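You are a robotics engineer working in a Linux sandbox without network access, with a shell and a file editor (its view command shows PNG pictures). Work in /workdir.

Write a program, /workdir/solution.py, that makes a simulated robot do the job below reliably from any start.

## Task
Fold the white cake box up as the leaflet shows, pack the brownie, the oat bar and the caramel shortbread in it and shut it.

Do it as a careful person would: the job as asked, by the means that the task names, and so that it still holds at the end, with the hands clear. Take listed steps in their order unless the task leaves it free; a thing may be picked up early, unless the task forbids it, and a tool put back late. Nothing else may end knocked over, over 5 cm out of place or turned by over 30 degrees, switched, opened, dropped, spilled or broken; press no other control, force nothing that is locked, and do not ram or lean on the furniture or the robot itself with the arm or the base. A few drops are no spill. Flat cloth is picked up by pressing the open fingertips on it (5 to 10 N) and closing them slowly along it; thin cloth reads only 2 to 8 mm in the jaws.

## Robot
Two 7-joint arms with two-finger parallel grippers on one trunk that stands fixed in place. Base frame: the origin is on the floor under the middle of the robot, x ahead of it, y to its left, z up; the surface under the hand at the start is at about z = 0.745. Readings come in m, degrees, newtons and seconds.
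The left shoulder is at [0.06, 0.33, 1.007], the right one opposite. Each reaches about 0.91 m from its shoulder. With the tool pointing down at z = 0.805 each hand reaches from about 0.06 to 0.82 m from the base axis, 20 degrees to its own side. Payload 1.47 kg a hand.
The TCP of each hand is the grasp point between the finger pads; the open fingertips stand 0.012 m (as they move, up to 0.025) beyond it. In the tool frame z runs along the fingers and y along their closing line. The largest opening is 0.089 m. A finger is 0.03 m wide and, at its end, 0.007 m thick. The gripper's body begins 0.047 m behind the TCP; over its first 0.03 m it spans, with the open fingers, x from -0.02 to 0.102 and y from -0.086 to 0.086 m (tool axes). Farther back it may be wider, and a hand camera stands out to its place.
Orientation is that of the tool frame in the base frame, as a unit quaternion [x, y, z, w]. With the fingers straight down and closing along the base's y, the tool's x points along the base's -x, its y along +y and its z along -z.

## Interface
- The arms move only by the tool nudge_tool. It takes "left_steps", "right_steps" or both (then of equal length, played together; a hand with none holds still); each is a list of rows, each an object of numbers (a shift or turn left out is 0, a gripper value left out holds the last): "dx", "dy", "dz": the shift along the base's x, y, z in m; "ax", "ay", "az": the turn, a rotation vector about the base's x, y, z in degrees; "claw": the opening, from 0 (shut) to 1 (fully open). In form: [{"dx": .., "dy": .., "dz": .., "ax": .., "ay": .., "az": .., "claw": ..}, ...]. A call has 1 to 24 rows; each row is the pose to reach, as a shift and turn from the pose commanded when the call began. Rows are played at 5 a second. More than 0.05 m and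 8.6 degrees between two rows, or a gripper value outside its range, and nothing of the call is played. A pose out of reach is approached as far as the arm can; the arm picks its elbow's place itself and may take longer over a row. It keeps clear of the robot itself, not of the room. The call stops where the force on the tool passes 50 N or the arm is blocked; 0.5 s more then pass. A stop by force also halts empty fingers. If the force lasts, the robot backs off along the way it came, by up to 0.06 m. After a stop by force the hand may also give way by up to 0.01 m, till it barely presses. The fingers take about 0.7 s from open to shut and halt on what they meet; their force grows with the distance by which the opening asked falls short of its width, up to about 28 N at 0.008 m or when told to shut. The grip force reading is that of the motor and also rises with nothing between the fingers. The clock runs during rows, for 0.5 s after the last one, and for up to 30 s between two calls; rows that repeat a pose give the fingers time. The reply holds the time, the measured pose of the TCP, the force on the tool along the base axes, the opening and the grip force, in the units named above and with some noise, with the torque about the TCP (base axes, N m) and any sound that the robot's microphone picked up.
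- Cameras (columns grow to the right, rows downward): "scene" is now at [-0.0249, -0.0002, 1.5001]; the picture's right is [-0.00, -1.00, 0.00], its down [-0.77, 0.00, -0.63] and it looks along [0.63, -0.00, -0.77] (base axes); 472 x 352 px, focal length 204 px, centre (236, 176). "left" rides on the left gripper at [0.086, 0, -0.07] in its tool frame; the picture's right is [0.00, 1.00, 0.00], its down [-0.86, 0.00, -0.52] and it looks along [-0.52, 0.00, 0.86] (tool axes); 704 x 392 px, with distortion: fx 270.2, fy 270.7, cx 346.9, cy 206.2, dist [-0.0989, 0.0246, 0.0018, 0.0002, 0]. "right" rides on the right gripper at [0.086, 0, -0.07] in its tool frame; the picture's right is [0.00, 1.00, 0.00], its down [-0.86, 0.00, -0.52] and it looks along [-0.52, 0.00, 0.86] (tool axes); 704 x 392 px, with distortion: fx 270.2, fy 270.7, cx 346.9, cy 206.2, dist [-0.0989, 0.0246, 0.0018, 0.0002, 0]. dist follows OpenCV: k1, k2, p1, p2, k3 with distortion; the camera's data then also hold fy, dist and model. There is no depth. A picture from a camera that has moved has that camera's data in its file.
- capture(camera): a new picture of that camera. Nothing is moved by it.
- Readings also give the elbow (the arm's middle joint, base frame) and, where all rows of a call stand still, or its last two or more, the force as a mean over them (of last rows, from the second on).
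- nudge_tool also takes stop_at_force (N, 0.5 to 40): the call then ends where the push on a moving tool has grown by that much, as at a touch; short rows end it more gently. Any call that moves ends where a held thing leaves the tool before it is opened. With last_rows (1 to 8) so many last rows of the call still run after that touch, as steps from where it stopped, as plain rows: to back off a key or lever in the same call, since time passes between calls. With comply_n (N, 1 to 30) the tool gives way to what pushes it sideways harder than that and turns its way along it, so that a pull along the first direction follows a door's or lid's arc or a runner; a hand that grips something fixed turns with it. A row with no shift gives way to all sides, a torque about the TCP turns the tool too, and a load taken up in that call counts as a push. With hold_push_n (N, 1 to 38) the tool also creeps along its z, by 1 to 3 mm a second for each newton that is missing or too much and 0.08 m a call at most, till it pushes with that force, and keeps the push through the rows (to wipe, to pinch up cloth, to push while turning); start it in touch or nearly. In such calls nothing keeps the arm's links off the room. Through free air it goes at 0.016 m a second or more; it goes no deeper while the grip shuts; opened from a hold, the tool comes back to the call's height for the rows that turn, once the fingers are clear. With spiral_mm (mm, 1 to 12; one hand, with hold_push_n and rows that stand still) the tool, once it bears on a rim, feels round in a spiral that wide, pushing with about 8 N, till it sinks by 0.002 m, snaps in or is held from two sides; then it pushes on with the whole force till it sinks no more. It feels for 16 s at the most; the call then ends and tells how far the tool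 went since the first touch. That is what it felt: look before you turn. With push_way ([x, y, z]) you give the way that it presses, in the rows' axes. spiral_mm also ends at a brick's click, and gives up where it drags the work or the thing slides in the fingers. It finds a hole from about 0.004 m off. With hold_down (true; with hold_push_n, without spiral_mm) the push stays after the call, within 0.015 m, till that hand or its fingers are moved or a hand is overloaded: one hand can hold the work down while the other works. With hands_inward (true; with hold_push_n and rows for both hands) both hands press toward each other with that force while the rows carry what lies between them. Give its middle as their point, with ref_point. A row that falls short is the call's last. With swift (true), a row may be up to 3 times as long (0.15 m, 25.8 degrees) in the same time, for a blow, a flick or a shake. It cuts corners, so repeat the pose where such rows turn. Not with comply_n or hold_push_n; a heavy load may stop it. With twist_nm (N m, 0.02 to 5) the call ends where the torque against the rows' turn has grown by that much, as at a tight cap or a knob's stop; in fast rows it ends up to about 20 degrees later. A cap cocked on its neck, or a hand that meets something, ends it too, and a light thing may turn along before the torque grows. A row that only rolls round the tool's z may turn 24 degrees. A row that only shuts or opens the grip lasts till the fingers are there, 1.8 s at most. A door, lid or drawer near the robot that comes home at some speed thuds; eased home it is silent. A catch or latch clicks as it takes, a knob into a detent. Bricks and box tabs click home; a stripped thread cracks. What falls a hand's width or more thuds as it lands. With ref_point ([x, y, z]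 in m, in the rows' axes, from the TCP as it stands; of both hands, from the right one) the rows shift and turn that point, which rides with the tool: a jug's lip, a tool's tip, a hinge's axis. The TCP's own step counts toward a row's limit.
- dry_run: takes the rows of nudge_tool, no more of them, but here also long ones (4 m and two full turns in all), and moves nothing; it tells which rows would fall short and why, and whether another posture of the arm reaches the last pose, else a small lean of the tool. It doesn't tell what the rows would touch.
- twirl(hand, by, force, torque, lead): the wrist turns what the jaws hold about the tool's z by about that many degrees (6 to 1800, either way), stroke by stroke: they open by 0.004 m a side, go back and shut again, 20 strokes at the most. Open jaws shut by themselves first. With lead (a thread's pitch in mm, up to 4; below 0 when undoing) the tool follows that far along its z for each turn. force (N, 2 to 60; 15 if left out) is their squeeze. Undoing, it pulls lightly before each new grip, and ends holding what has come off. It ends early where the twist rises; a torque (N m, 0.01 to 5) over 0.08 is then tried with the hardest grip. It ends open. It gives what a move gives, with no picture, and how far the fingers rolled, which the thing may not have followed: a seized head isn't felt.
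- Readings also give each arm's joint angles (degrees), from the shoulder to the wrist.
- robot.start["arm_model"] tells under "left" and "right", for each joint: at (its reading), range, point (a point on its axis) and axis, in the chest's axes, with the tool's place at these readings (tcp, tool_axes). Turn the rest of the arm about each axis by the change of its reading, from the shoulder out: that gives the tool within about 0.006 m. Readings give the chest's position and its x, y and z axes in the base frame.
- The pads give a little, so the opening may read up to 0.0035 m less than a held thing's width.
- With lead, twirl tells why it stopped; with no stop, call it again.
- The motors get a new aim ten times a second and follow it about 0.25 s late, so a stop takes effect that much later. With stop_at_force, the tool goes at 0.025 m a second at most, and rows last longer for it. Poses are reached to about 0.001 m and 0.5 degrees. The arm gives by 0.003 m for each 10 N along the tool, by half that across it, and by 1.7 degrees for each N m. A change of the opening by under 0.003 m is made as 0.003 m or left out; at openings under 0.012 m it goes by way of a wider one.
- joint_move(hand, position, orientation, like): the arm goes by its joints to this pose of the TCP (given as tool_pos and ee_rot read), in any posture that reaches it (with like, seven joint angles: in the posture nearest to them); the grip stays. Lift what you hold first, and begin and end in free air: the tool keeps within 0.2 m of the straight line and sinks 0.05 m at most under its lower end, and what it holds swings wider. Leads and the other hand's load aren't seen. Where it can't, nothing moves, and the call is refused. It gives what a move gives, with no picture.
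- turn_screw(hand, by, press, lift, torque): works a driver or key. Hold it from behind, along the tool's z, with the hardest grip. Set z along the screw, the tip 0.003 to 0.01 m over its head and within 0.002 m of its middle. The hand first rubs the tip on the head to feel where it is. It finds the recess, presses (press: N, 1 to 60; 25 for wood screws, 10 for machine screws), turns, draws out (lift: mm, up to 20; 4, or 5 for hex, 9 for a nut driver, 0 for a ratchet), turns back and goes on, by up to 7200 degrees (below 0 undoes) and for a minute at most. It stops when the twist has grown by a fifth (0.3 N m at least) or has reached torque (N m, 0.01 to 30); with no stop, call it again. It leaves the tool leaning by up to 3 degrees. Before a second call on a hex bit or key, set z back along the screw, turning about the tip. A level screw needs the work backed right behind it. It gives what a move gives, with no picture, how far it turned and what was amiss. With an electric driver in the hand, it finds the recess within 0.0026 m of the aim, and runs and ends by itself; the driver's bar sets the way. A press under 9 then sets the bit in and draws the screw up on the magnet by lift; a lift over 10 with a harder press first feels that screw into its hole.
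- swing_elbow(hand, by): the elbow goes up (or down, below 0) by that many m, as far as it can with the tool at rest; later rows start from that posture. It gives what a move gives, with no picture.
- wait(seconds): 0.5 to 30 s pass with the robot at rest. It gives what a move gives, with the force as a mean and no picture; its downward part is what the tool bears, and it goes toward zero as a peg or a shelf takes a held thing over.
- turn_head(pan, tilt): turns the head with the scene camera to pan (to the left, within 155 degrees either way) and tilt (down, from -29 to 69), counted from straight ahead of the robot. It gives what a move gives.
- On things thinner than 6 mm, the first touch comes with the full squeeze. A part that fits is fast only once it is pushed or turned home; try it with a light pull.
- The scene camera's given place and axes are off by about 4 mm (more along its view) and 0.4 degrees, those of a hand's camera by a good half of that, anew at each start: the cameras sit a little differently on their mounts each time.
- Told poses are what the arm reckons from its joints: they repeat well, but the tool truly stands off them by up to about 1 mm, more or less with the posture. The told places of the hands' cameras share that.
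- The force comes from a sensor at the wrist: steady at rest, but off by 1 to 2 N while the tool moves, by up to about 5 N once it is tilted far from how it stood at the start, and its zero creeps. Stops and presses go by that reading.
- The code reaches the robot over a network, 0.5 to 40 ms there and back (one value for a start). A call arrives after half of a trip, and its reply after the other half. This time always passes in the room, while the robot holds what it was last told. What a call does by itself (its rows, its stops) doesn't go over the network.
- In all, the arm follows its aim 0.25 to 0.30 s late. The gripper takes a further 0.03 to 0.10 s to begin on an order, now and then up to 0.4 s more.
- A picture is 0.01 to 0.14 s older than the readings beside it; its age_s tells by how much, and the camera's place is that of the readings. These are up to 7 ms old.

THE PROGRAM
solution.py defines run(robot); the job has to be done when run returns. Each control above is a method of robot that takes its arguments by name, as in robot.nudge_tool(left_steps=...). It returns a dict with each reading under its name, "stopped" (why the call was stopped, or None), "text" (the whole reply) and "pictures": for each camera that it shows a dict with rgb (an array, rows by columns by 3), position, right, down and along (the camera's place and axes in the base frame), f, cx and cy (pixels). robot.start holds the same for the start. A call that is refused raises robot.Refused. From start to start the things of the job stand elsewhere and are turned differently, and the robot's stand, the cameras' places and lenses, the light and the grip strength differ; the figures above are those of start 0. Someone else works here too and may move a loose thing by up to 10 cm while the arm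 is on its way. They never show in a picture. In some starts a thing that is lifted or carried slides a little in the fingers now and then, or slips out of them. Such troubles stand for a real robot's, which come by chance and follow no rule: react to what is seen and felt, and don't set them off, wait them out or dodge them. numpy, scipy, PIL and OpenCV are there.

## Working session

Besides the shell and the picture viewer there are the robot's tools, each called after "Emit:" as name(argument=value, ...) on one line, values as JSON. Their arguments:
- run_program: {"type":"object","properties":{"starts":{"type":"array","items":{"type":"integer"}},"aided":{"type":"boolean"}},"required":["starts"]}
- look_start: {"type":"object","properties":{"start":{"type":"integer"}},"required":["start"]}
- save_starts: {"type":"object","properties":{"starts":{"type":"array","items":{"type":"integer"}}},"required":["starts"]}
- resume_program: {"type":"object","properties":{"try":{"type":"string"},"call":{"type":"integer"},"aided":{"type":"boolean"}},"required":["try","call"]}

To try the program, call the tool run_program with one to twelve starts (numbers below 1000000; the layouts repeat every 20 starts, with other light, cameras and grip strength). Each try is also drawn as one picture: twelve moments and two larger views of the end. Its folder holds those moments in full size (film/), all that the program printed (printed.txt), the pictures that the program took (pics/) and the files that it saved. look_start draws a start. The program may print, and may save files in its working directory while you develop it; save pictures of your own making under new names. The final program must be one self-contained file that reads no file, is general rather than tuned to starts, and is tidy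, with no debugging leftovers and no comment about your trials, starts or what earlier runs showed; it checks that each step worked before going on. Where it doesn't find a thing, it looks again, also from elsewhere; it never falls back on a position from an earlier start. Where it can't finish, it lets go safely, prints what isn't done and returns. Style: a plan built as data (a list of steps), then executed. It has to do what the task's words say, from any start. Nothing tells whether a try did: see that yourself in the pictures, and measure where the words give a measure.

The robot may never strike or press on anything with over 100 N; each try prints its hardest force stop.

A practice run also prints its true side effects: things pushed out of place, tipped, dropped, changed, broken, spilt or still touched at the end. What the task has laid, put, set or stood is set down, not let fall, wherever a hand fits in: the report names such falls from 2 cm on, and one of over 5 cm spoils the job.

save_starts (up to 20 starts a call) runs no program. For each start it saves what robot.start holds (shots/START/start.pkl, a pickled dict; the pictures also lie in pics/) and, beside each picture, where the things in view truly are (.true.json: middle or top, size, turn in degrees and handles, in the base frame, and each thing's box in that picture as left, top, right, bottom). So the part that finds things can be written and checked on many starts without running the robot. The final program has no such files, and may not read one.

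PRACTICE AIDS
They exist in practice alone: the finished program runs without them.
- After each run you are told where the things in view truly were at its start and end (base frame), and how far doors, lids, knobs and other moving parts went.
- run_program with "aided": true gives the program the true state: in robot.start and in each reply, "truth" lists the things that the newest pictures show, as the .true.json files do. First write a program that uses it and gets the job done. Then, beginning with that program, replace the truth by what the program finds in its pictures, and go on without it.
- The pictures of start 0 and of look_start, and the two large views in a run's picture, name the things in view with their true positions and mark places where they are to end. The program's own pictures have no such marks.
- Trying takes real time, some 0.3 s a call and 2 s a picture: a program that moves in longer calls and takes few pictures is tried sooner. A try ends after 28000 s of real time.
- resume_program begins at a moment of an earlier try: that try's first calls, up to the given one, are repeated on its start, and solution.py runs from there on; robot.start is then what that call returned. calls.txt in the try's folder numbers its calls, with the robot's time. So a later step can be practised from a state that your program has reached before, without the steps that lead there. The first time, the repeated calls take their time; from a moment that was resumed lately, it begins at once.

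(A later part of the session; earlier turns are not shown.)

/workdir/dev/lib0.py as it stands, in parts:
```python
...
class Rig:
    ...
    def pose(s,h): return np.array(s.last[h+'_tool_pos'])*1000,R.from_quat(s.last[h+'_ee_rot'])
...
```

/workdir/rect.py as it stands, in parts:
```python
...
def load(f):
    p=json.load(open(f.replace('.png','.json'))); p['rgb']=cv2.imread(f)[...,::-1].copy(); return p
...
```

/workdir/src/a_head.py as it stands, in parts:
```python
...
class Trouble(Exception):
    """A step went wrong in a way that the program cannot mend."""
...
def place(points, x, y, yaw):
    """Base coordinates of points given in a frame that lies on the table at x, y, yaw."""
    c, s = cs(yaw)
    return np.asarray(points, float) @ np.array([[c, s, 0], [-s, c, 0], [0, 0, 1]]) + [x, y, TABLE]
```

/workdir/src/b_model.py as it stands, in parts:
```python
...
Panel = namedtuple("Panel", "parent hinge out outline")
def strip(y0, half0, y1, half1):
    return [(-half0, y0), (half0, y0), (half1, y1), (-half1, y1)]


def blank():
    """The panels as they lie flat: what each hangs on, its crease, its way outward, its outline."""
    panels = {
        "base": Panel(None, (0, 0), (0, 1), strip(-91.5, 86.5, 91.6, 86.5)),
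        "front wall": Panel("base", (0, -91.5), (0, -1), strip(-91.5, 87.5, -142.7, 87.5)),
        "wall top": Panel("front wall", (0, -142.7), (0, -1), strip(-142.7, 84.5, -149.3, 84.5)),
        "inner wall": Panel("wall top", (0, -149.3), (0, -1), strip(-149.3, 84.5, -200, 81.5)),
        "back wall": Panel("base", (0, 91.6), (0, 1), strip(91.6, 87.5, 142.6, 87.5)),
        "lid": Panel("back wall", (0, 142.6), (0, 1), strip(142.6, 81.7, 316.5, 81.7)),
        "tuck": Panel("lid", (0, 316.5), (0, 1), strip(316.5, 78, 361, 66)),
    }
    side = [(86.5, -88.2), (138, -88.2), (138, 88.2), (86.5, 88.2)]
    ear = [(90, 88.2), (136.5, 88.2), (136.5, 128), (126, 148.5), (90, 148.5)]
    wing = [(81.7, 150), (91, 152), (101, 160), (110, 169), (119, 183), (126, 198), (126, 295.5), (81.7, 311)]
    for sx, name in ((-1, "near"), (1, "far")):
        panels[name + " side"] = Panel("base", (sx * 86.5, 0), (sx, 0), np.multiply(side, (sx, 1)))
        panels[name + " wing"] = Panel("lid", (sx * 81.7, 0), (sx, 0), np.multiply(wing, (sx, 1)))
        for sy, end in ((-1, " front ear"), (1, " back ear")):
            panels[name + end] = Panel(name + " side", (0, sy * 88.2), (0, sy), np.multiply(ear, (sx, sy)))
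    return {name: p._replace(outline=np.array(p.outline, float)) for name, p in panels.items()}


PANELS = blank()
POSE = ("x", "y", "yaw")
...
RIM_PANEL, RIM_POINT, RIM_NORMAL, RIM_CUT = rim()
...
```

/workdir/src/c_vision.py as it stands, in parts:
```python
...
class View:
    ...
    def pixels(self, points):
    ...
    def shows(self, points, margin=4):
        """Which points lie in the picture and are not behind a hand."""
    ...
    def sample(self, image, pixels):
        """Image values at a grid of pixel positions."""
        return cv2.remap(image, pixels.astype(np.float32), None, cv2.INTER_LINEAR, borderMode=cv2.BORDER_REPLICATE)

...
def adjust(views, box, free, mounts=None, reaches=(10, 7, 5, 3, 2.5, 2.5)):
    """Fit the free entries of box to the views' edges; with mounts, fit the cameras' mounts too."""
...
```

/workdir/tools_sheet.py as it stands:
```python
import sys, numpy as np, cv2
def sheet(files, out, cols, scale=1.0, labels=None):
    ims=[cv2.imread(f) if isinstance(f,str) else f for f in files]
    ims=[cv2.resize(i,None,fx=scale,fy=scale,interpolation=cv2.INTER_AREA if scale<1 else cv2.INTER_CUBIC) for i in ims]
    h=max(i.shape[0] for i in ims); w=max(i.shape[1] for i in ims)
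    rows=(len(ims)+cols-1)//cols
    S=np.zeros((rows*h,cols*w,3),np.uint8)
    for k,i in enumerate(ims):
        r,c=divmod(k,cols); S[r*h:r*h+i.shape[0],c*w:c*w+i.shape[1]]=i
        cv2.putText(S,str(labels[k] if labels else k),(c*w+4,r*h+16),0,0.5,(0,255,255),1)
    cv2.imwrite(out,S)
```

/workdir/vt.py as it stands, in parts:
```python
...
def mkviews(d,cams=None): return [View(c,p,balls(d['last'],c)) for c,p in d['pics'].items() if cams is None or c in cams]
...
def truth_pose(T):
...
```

```bash
cd /workdir && cat runs/033_start2/printed.txt | cut -c1-220; echo; cat runs/031_start2/printed.txt | cut -c1-200 | head -12; grep -h -E "^(up|level|free|released|arc|loaded)" runs/02[5-8]_start2/printed.txt | cut -c1-160 | tail -22; sed -n '/^def run/,$p' runs/037_start2/solution.py | head -8; sed -n '/^def run/,$p' runs/036_start2/solution.py | head -8
```

```text
frame [513.2 146.6 745. ] -0.16
above tip [-55.6 -83.6  80.1] err [-0.4 -1.6  0.2] F [0.3 0.1 0.5] w 0.0 FW=90 IW=121 LS=88 RS=88 WT=52 | [-1  2  2] 0 t0 
start tip [ 35.3 -84.4  19.8] err [-1.1  2.6  0.3] F [-0.5  0.1 -0.1] w 12.5 FW=90 IW=121 LS=88 RS=88 WT=52 | [-1  2  2] 0 t0 
    grip 3.7
low tip [ 36.1 -87.1  11.4] err [-1.7  1.2 -1.6] F [-1.3 -0.9  3. ] w 17.1 FW=90 IW=122 LS=88 RS=88 WT=47 | [ 0 -3  1] 0 t0 
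    grip 2.0
pinch tip [ 36.1 -86.7  10.4] err [-1.7  1.6 -2.8] F [-0.9 -0.1  0.8] w 9.3 FW=91 IW=122 LS=88 RS=88 WT=58 | [-1  2  3] 0 t1 
    grip 21.6
near tip [-55.5 -83.3  60.3] err [-0.4 -1.3  0.3] F [0.4 0.2 0.8] w 0.0 FW=90 IW=121 LS=88 RS=88 WT=59 | [0 2 3] 0 t1 
 hold 2 tip [-55.  -83.8  56.4] err [-0.2 -1.6 -3.7] F [-0.3  0.5 14.4] w 0.0 FW=90 IW=120 LS=88 RS=88 WT=60 | [0 1 3] 0 t1 
 hold 1 tip [-54.9 -83.6  56.3] err [-0.2  0.4 -0.3] F [ 0.   0.  24.9] w 0.0 FW=90 IW=119 LS=88 RS=88 WT=60 | [0 1 2] 0 t1 
 hold 2 tip [-55.  -83.5  55.9] err [-0.3  0.3 -0.5] F [-0.5 -0.4 35.9] w 0.0 FW=90 IW=117 LS=88 RS=88 WT=63 | [0 1 2] 0 t0 
w 3 tip [ 36.7 -87.2  10.5] err [-1.4  1.3 -2.6] F [ 2.3 -1.1  0.2] w 9.3 FW=90 IW=104 LS=89 RS=89 WT=77 | [0 1 2] 0 t0 
    grip 13.6
  NOTE ['heard: click, click']
w 6 tip [ 36.5 -87.3  10.4] err [-1.5  1.2 -2.7] F [1.8 0.4 0.3] w 9.6 FW=90 IW=99 LS=89 RS=89 WT=81 | [0 1 2] 0 t0 
    grip 9.0
off tip [-49.7  60.1 100.5] err [0.2 0.1 0.5] F [0.4 0.9 0.7] w 0.0 FW=90 IW=99 LS=89 RS=89 WT=81 | [0 1 2] 0 t0 
open tip [ 36.4 -87.   12. ] err [-1.8  1.4 -2. ] F [-0.4  0.1  0.1] w 40.0 FW=90 IW=99 LS=89 RS=89 WT=80 | [0 1 2] 0 t0 
free tip [ 37.3 -87.  116.8] err [-2.1  1.4 -2.7] F [-0.1 -0.2 -0.6] w 70.5 FW=90 IW=99 LS=89 RS=89 WT=80 | [0 1 2] 0 t0 

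frame [512.6 150.  745. ] -0.43
level tip [ 35.1 -80.   61.9] err [0.1 1.5 0.9] F [0.1 0.6 3.3] w 51.9 FW=90 IW=61 LS=87 RS=86 WT=27 | [0 0 1] 0 t0 
psi (10, 20, 30) tip [ 35.3 -74.7  41. ] err [0.2 0.1 1. ] F [-2.2 -2.3  4.7] w 36.8 FW=90 IW=91 LS=87 RS=86 WT=29 | [0 0 1] 0 t0 
psi (40, 50, 60) tip [ 36.3 -80.2  27.3] err [1.2 0.1 2.4] F [-0.2 -1.2  4.9] w 26.4 FW=90 IW=121 LS=87 RS=86 WT=25 | [0 0 1] 0 t0 
psi (70, 80, 90) tip [ 36.3 -84.2  23.3] err [1.1 4.  5.5] F [0.2 1.7 7.3] w 18.0 FW=90 IW=125 LS=87 RS=87 WT=36 | [0 0 1] 0 t0 
pinch tip [ 36.  -87.8  20. ] err [1.  0.5 2.1] F [ 0.  -0.6  4.3] w 11.3 FW=91 IW=123 LS=87 RS=87 WT=52 | [0 0 1] 0 t0 
unpinned tip [-0.4 55.9 73.7] err [0. 0. 0.] F [0.1 0.2 0.5] w 0.0 FW=90 IW=121 LS=88 RS=88 WT=58 | [-1  0  2] 0 t0 
loose tip [ 36.2 -88.3  19.7] err [1.2 0.2 1.8] F [-0.6 -0.1  0.3] w 13.3 FW=90 IW=122 LS=88 RS=88 WT=50 | [-1 -2  2] 0 t0 
5.5
above tip [-48.5 -81.1  79.8] err [ 1.4  0.9 -0.2] F [0.4 3.  0.6] w 0.0 FW=90 IW=122 LS=88 RS=88 WT=51 | [ 0 -3  2] 0 t0 
 hold 1 tip [-48.2 -81.6  53.8] err [ 1.5  0.7 -4.3] F [ 0.7  1.  13.3] w 0.0 FW=90 IW=120 LS=88 RS=88 WT=55 | [-1 -3  1] 0 t0 
 hold 1 tip [-48.1 -80.6  52.5] err [ 0.1  1.1 -1.4] F [-1.1  0.4 22.6] w 0.0 FW=90 IW=107 LS=88 RS=88 WT=69 | [-1 -3  1] 0 t0 
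level tip [  0.3 -86.3  64.2] err [0.2 0.6 1.2] F [-0.2  0.3  3.3] w 25.5 FW=73 IW=70 LFE=88 LS=87 RFE=88 RS=86 WT=27 | [0 0 1] 0 t0 
free tip [  0.  -87.3 116.2] err [ 0.1 -0.8 -4. ] F [-0.5  0.2  0. ] w 70.5 FW=50 IW=48 LFE=87 LS=90 RFE=87 RS=90 WT=54 | [-2 -3  1] -1 t0 
level tip [ -0.4 -81.6  61.9] err [-0.4 -0.   0.9] F [-0.4 -0.   0.1] w 51.9 FW=50 IW=48 LS=90 RS=90 WT=54 | [0 0 1] -1 t0 
free tip [  0.4 -88.9 129.5] err [ 0.4 -0.5  0.2] F [-0.7 -0.   0.4] w 70.5 FW=52 IW=76 LS=88 RS=88 WT=16 | [ 0 -2  1] 0 t0 
def run(robot):
    g=Rig(robot); g.snap('left'); g.snap('right'); g.frame_truth(); g.w['right']=0; g.w['left']=0
    h='left'; g.show=('BW','lid','LF','LBE','RBE')
    r=rot('x',1.5)*down(90)
    p=Plane(g,h,(0,142.6),(0,1),r,0,(-15,0,0)); L=218.5
    L=lift(p,L,N=9,end=22,release=False)
    pt=lambda a,d,dz:((L-d)*cs(a)[0],(L-d)*cs(a)[1]+dz)
    p.go([pt(26,5,0),pt(30,4,0)],step=10); p.meas('30')
def run(robot):
    g=Rig(robot); g.snap('left'); g.snap('right'); g.frame_truth(); g.w['right']=0; g.w['left']=0
    h='left'; g.show=('BW','lid','LF','LBE','RBE')
    r=rot('x',1.5)*down(90)
    p=Plane(g,h,(0,142.6),(0,1),r,0,(-15,0,0)); L=218.5
    L=lift(p,L,N=9,end=22,release=False)
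    for part in ((26,30),(34,38),(44,50),(58,)):
        p.go([((L-np.interp(a,(22,40),(5,2)))*cs(a)[0],(L-np.interp(a,(22,40),(5,2)))*cs(a)[1]-np.interp(a,(28,50),(0,14))) for a in part],step=10); p.meas(f'arc {part}')
```

```bash
cd /workdir/src && python3 - <<'EOF'
s=open('b_model.py').read()
a=s.index('    panels = {\n'); b=s.index('    return {name: p._replace')
s=s[:a]+'''    panels = {
        "base": Panel(None, (0, 0), (0, 1), strip(-91.6, 86.5, 91.6, 86.5)),
        "front wall": Panel("base", (0, -91.6), (0, -1), strip(-91.6, 88, -142.7, 88)),
        "wall top": Panel("front wall", (0, -142.7), (0, -1), strip(-142.7, 84.2, -149.4, 84.2)),
        "inner wall": Panel("wall top", (0, -149.4), (0, -1), strip(-149.4, 84.2, -200.4, 81.2)),
        "back wall": Panel("base", (0, 91.6), (0, 1), strip(91.6, 87.1, 142.5, 87.1)),
        "lid": Panel("back wall", (0, 142.5), (0, 1), strip(142.5, 82, 315.7, 82)),
        "tuck": Panel("lid", (0, 315.7), (0, 1), strip(315.7, 78.2, 360, 66)),
    }
    side = [(86.5, -88.2), (138.2, -88.2), (138.2, 88.2), (86.5, 88.2)]
    wing = [(82, 149.3), (91, 151.2), (101, 159), (110, 168.3), (118.6, 182.5), (125.7, 197.2), (125.7, 293.8), (82, 310.8)]
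    for sx, name in ((-1, "near"), (1, "far")):
        panels[name + " side"] = Panel("base", (sx * 86.5, 0), (sx, 0), np.multiply(side, (sx, 1)))
        panels[name + " wing"] = Panel("lid", (sx * 82, 0), (sx, 0), np.multiply(wing, (sx, 1)))
        for sy, end, tip in ((-1, " front ear", 148.9), (1, " back ear", 147.4)):
            ear = [(90, 88.2), (136.4, 88.2), (136.4, 127.5), (125.6, tip), (90, tip)]
            panels[name + end] = Panel(name + " side", (0, sy * 88.2), (0, sy), np.multiply(ear, (sx, sy)))
'''+s[b:]
open('b_model.py','w').write(s)
EOF
cat > d_table.py <<'EOF'
# ---------------------------------------------------------------- room on the table

class Table:
    """A map of the table: where its near edge is and how far each place is from other things."""

    CELL, CORNER = 4.0, np.array([160.0, -520.0])

    def __init__(self, views, box):
        x, y = np.meshgrid(np.arange(200), np.arange(320), indexing="ij")
        cells = np.stack([x, y], -1) * self.CELL + self.CORNER
        points = np.dstack([cells, np.full(x.shape, TABLE)])
        card = np.zeros(x.shape, np.uint8)
        for panel in PANELS.values():
            outline = place(np.column_stack([panel.outline, np.zeros(len(panel.outline))]), *(box[k] for k in POSE))
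            cv2.fillPoly(card, [self.cell(outline)[:, ::-1].astype(np.int32)], 1)
        seen, wood = np.zeros((2, *x.shape), bool)
        for view in views:
            shown, rgb = view.shows(points), view.sample(view.rgb, view.pixels(points))
            if (shown & (card > 0)).sum() > 200:
                rgb /= np.median(rgb[shown & (card > 0)], axis=0)
                seen |= shown
                wood |= shown & (rgb[..., 2] < 0.72 * rgb[..., 0]) & (rgb[..., 0] > 0.35)
        wood = cv2.morphologyEx(wood.astype(np.uint8), cv2.MORPH_OPEN, np.ones((3, 3))) > 0
        rows = wood.any(0) & (np.abs(cells[0, :, 1] - 100) < 400)
        self.edge = self.CORNER[0] + self.CELL * np.percentile(wood.argmax(0)[rows], 30)
        taken = seen & ~wood & (cv2.dilate(card, np.ones((5, 5))) == 0) & (cells[..., 0] > self.edge + 25)
        taken = cv2.morphologyEx(taken.astype(np.uint8), cv2.MORPH_OPEN, np.ones((3, 3)))
        self.room = cv2.distanceTransform(1 - taken, cv2.DIST_L2, 5) * self.CELL

    def cell(self, points):
        return np.clip(np.rint((points[..., :2] - self.CORNER) / self.CELL).astype(int), 0, (199, 319))

    def crowding(self, footprint, pose):
        """How far a footprint in the box frame intrudes on a margin round the other things."""
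        i, j = self.cell(place(footprint, *pose)).T
        return np.maximum(16 - self.room[i, j], 0).max()

    def best_place(self, footprint):
        """The place nearest to the arms' liking at which the footprint is free and the base well on the table."""
        def cost(pose):
            near_side_at_edge = abs(pose[0] - 140 - self.edge) < 14
            return 50 * self.crowding(footprint, pose) + 60 * near_side_at_edge + np.hypot(pose[0] - 475, pose[1] - 150)

        return min(((x, y, 0.0) for x in np.arange(self.edge + 102, 600, 4) for y in np.arange(110, 300, 4)), key=cost)

    def way(self, start, goal):
        """Poses that slide the flat blank from start to goal clear of the other things."""
        def poses(via):
            corners = np.array([start, np.add(start, (*via, 0)), goal])
            return np.concatenate([np.linspace(a, b, 12)[1:] for a, b in zip(corners, corners[1:])])

        def cost(via):
            off_table = sum(max(self.edge + 30 - place(SLIDE_POINTS, *pose)[:, 0].min(), 0) for pose in poses(via))
            return 5 * (off_table + sum(self.crowding(FLAT_PRINT, pose) for pose in poses(via))) + np.hypot(*via)

        return poses(min(((dx, dy) for dx in range(-60, 61, 20) for dy in range(0, 101, 20)), key=cost))


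def patch(x0, x1, y0, y1):
    return np.array([(x, y, 0) for x in np.linspace(x0, x1, 12) for y in np.linspace(y0, y1, 12)])


SLIDE_POINTS = np.array([(0, 117, 0), (0, -117, 0)])
FLAT_PRINT = np.column_stack([RIM_POINT, np.zeros(len(RIM_POINT))])[RIM_CUT]
FOLDING_PRINT = np.vstack([FLAT_PRINT, patch(140, 222, -5, 45), patch(-10, 10, -232, -200)])
CLOSING_PRINT = np.vstack([patch(-100, 100, -125, 0), patch(-140, 165, 0, 380)])


EOF
cd .. && cat > t1.py <<'EOF'
from vt import *
ims=[]
for s in (0,3,5,7,8,10,12,13,14,17,19,6):
    D=pickle.load(open(f'runs/052_start{s}/data.pkl','rb')); tp=truth_pose({**D[1]['truth'],**D[2]['truth']})
    b=dict(zip(POSE,tp)); W=mkviews(D[1],HANDS)+mkviews(D[2]); V=W+mkviews(D[0]); M={k:np.zeros(6) for k in('left','right','scene')}
    b=adjust(V,b,POSE,M); t=time.time()
    T=Table(W,b); p1=T.best_place(FOLDING_PRINT); p2=T.best_place(CLOSING_PRINT); way=T.way([b[k] for k in POSE],p1)
    print(s,np.array([b[k] for k in POSE])-tp,'edge',T.edge,np.array(p1),T.crowding(FOLDING_PRINT,p1),np.array(p2),T.crowding(CLOSING_PRINT,p2),way[10]-way[0],round(time.time()-t,1))
    im=cv2.cvtColor(np.clip(T.room*6,0,200).astype(np.uint8),cv2.COLOR_GRAY2BGR)
    for pose,fp,c in((tp,FLAT_PRINT,(255,0,0)),(way[14],FLAT_PRINT,(0,160,0)),(p1,FOLDING_PRINT,(0,0,255))):
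        i,j=T.cell(place(fp,*pose)).T; im[i,j]=c
    im[int((T.edge-160)/4)]=(0,255,255); ims.append(im[::-1,::-1].copy())
sheet(ims,'view/a.png',4,1.5)
EOF
python3 t1.py
```

```text
0 [ 0.01 -0.5   0.08] edge 384.0 [486. 150.   0.] 0.0 [486. 150.   0.] 0.0 [0. 0. 0.] 0.3
3 [-0.14  0.15 -0.15] edge 284.0 [474. 150.   0.] 0.0 [474. 150.   0.] 0.0 [0. 0. 0.] 0.3
5 [-0.93  0.25  0.17] edge 384.0 [486. 214.   0.] 0.0 [486. 150.   0.] 0.0 [0. 0. 0.] 0.2
7 [-0.7  -1.18  0.05] edge 284.0 [410. 186.   0.] 0.0 [474. 150.   0.] 0.0 [0. 0. 0.] 0.3
8 [ 0.21 -0.13 -0.14] edge 288.0 [446. 122.   0.] 0.0 [454. 166.   0.] 8.0 [36.36  0.    0.  ] 0.3
10 [ 1.51 -1.05 -0.09] edge 336.0 [462. 150.   0.] 0.0 [438. 150.   0.] 0.0 [0. 0. 0.] 0.2
12 [-0.55  0.63  0.05] edge 284.0 [406. 150.   0.] 0.0 [454. 150.   0.] 0.0 [-18.18   0.     0.  ] 0.3
13 [-0.29  0.92 -0.1 ] edge 336.0 [462. 150.   0.] 0.0 [462. 150.   0.] 0.0 [0. 0. 0.] 0.3
14 [-0.75 -0.22  0.21] edge 336.0 [462. 150.   0.] 0.0 [462. 150.   0.] 0.0 [0. 0. 0.] 0.3
17 [-0.11 -0.54 -0.18] edge 284.0 [458. 134.   0.] 0.0 [474. 150.   0.] 0.0 [0. 0. 0.] 0.3
19 [-1.08  0.33  0.17] edge 284.0 [438. 194.   0.] 0.0 [450. 150.   0.] 0.0 [0. 0. 0.] 0.3
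6 [ 0.07  0.52 -0.07] edge 284.0 [466. 134.   0.] 0.0 [474. 150.   0.] 0.0 [0. 0. 0.] 0.3
```

View /workdir/view/a.png

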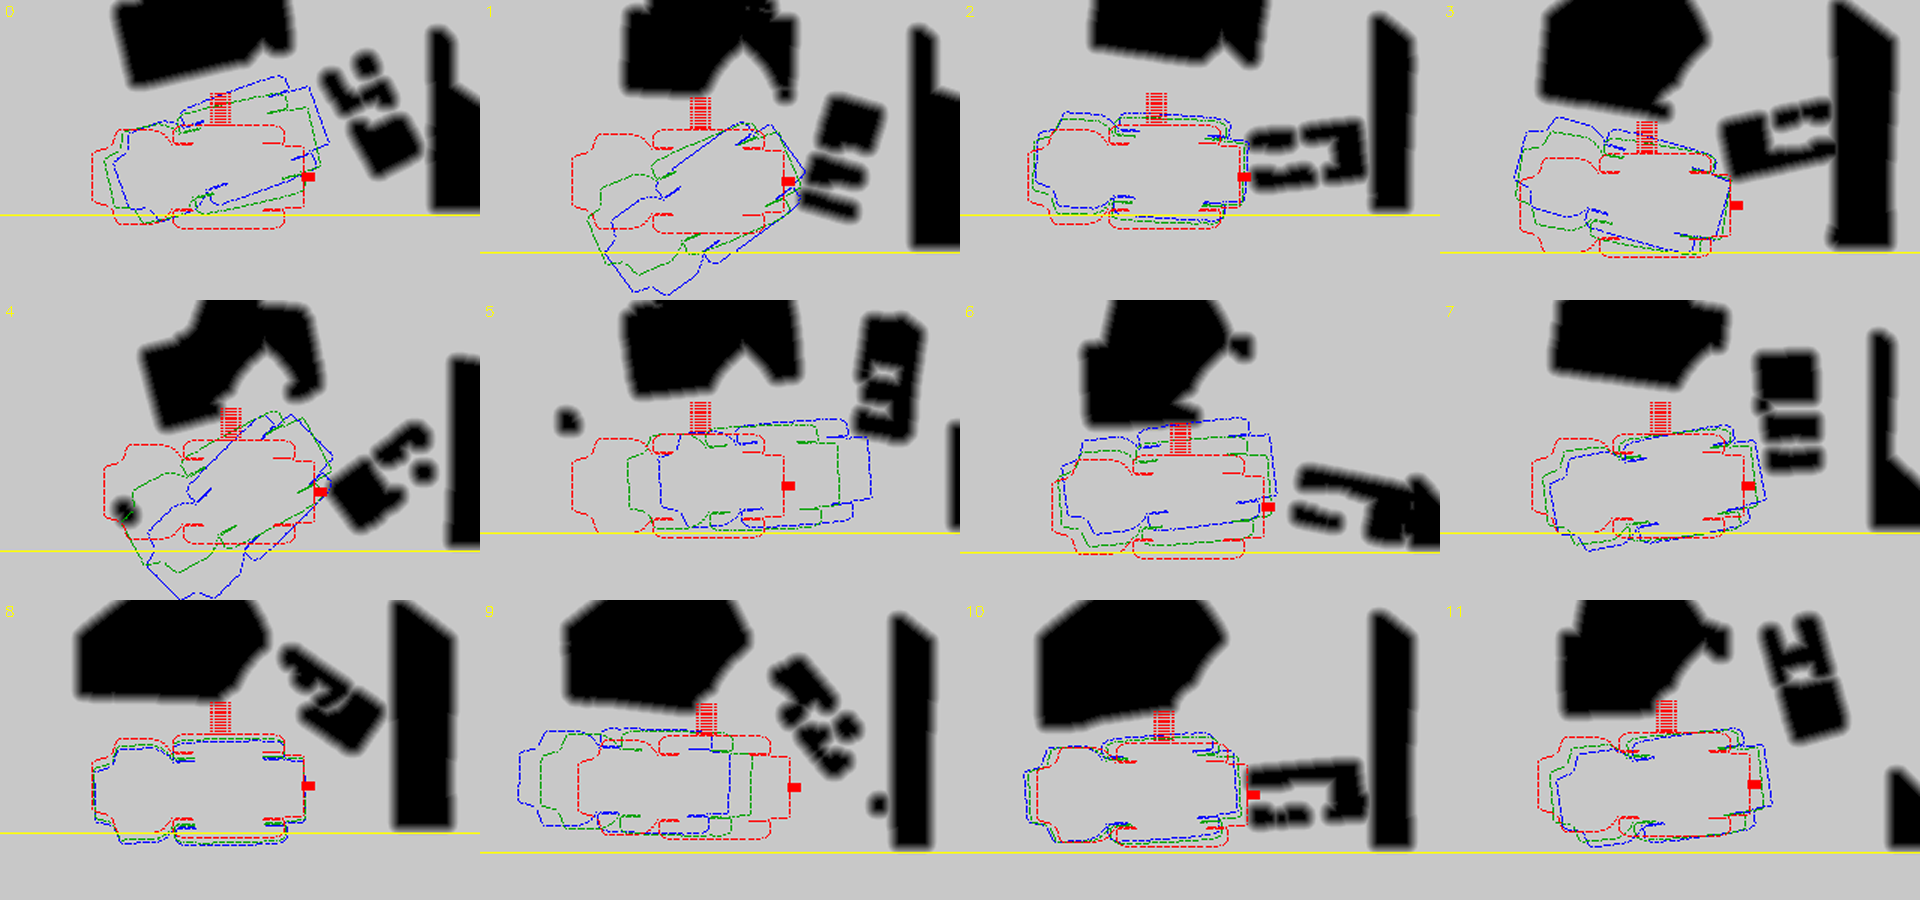

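```bash
cd /workdir/src && python3 - <<'EOF'
s=open('d_table.py').read()
a=s.index('        seen, wood = np.zeros'); b=s.index('        self.room = ')
s=s[:a]+'''        seen, other = np.zeros((2, *x.shape))
        edges = []
        for view in views:
            shown, rgb = view.shows(points), view.sample(view.rgb, view.pixels(points))
            if (shown & (card > 0)).sum() < 200:
                continue
            rgb /= np.median(rgb[shown & (card > 0)], axis=0)
            wood = (rgb[..., 2] < 0.78 * rgb[..., 0]) & (rgb[..., 0] > 0.2)
            seen, other = seen + shown, other + (shown & ~wood)
            if view.eye[0] > 420:
                top = cv2.morphologyEx((shown & wood).astype(np.uint8), cv2.MORPH_OPEN, np.ones((3, 3)))
                first, column = top.argmax(0), np.arange(top.shape[1])
                edges += list(first[(first > 3) & shown[first - 3, column] & (card[first - 3, column] == 0)])
        if len(edges) < 20:
            raise Trouble("the table's edge is not in sight")
        self.edge = self.CORNER[0] + self.CELL * (np.median(edges) - 0.5)
        taken = (other > 0.45 * seen) & (cv2.dilate(card, np.ones((5, 5))) == 0) & (cells[..., 0] > self.edge + 25)
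        taken = cv2.morphologyEx(taken.astype(np.uint8), cv2.MORPH_OPEN, np.ones((4, 4)), anchor=(-1, -1))
'''.replace('np.ones((4, 4)), anchor=(-1, -1))','np.ones((5, 5)))')+s[b:]
open('d_table.py','w').write(s)
EOF
cd .. && sed -i 's/T=Table(W,b)/T=Table(V,b)/' t1.py && python3 t1.py
```

```text
0 [ 0.01 -0.5   0.08] edge 382.0 [484. 150.   0.] 0.0 [484. 150.   0.] 0.0 [0. 0. 0.] 0.3
3 [-0.14  0.15 -0.15] edge 282.0 [476. 150.   0.] 0.0 [476. 150.   0.] 0.0 [0. 0. 0.] 0.3
5 [-0.93  0.25  0.17] edge 382.0 [484. 214.   0.] 0.0 [484. 150.   0.] 0.0 [0. 0. 0.] 0.2
7 [-0.7  -1.18  0.05] edge 282.0 [408. 174.   0.] 0.0 [476. 150.   0.] 0.0 [0. 0. 0.] 0.3
8 [ 0.21 -0.13 -0.14] edge 286.0 [412. 150.   0.] 0.0 [448. 150.   0.] 0.0 [0. 0. 0.] 0.3
10 [ 1.51 -1.05 -0.09] edge 334.0 [488. 150.   0.] 0.0 [488. 150.   0.] 0.0 [0. 0. 0.] 0.3
12 [-0.55  0.63  0.05] edge 282.0 [404. 150.   0.] 0.0 [456. 150.   0.] 0.0 [-36.36   0.     0.  ] 0.3
13 [-0.29  0.92 -0.1 ] edge 334.0 [488. 150.   0.] 0.0 [488. 150.   0.] 0.0 [0. 0. 0.] 0.3
14 [-0.75 -0.22  0.21] edge 334.0 [460. 150.   0.] 0.0 [488. 150.   0.] 0.0 [0. 0. 0.] 0.3
17 [-0.11 -0.54 -0.18] edge 282.0 [436. 178.   0.] 0.0 [476. 150.   0.] 0.0 [0. 0. 0.] 0.3
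19 [-1.08  0.33  0.17] edge 282.0 [436. 222.   0.] 0.0 [456. 150.   0.] 0.0 [0. 0. 0.] 0.3
6 [ 0.07  0.52 -0.07] edge 286.0 [412. 150.   0.] 0.0 [476. 150.   0.] 0.0 [0. 0. 0.] 0.3
```

View /workdir/view/a.png

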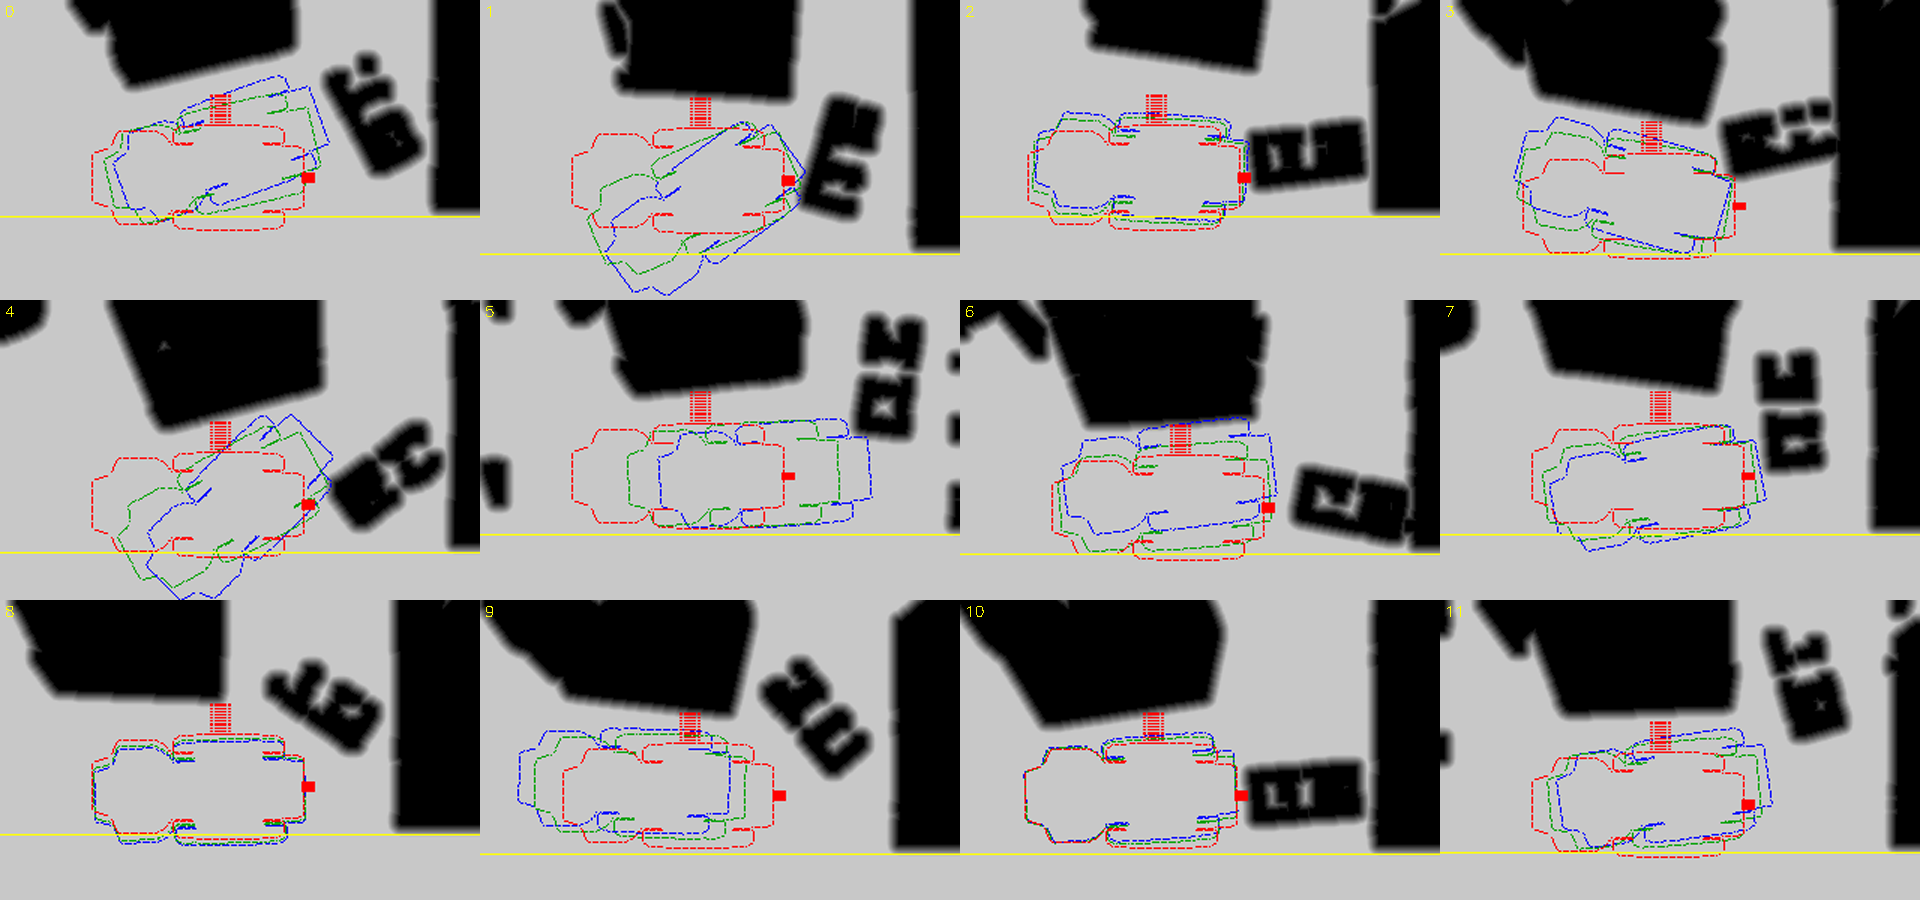

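```bash
cd /workdir; ls; ls src dev
```

```text
dev
geo.py
pics
rect.py
runs
shots
show.py
solution.py
src
start0
t1.py
t2.py
tools_sheet.py
top.py
view
vt.py
dev:
e1.py
e2.py
e3.py
e4.py
e5.py
e6.py
lib0.py
steps.py

src:
a_head.py
b_model.py
c_vision.py
d_table.py
```

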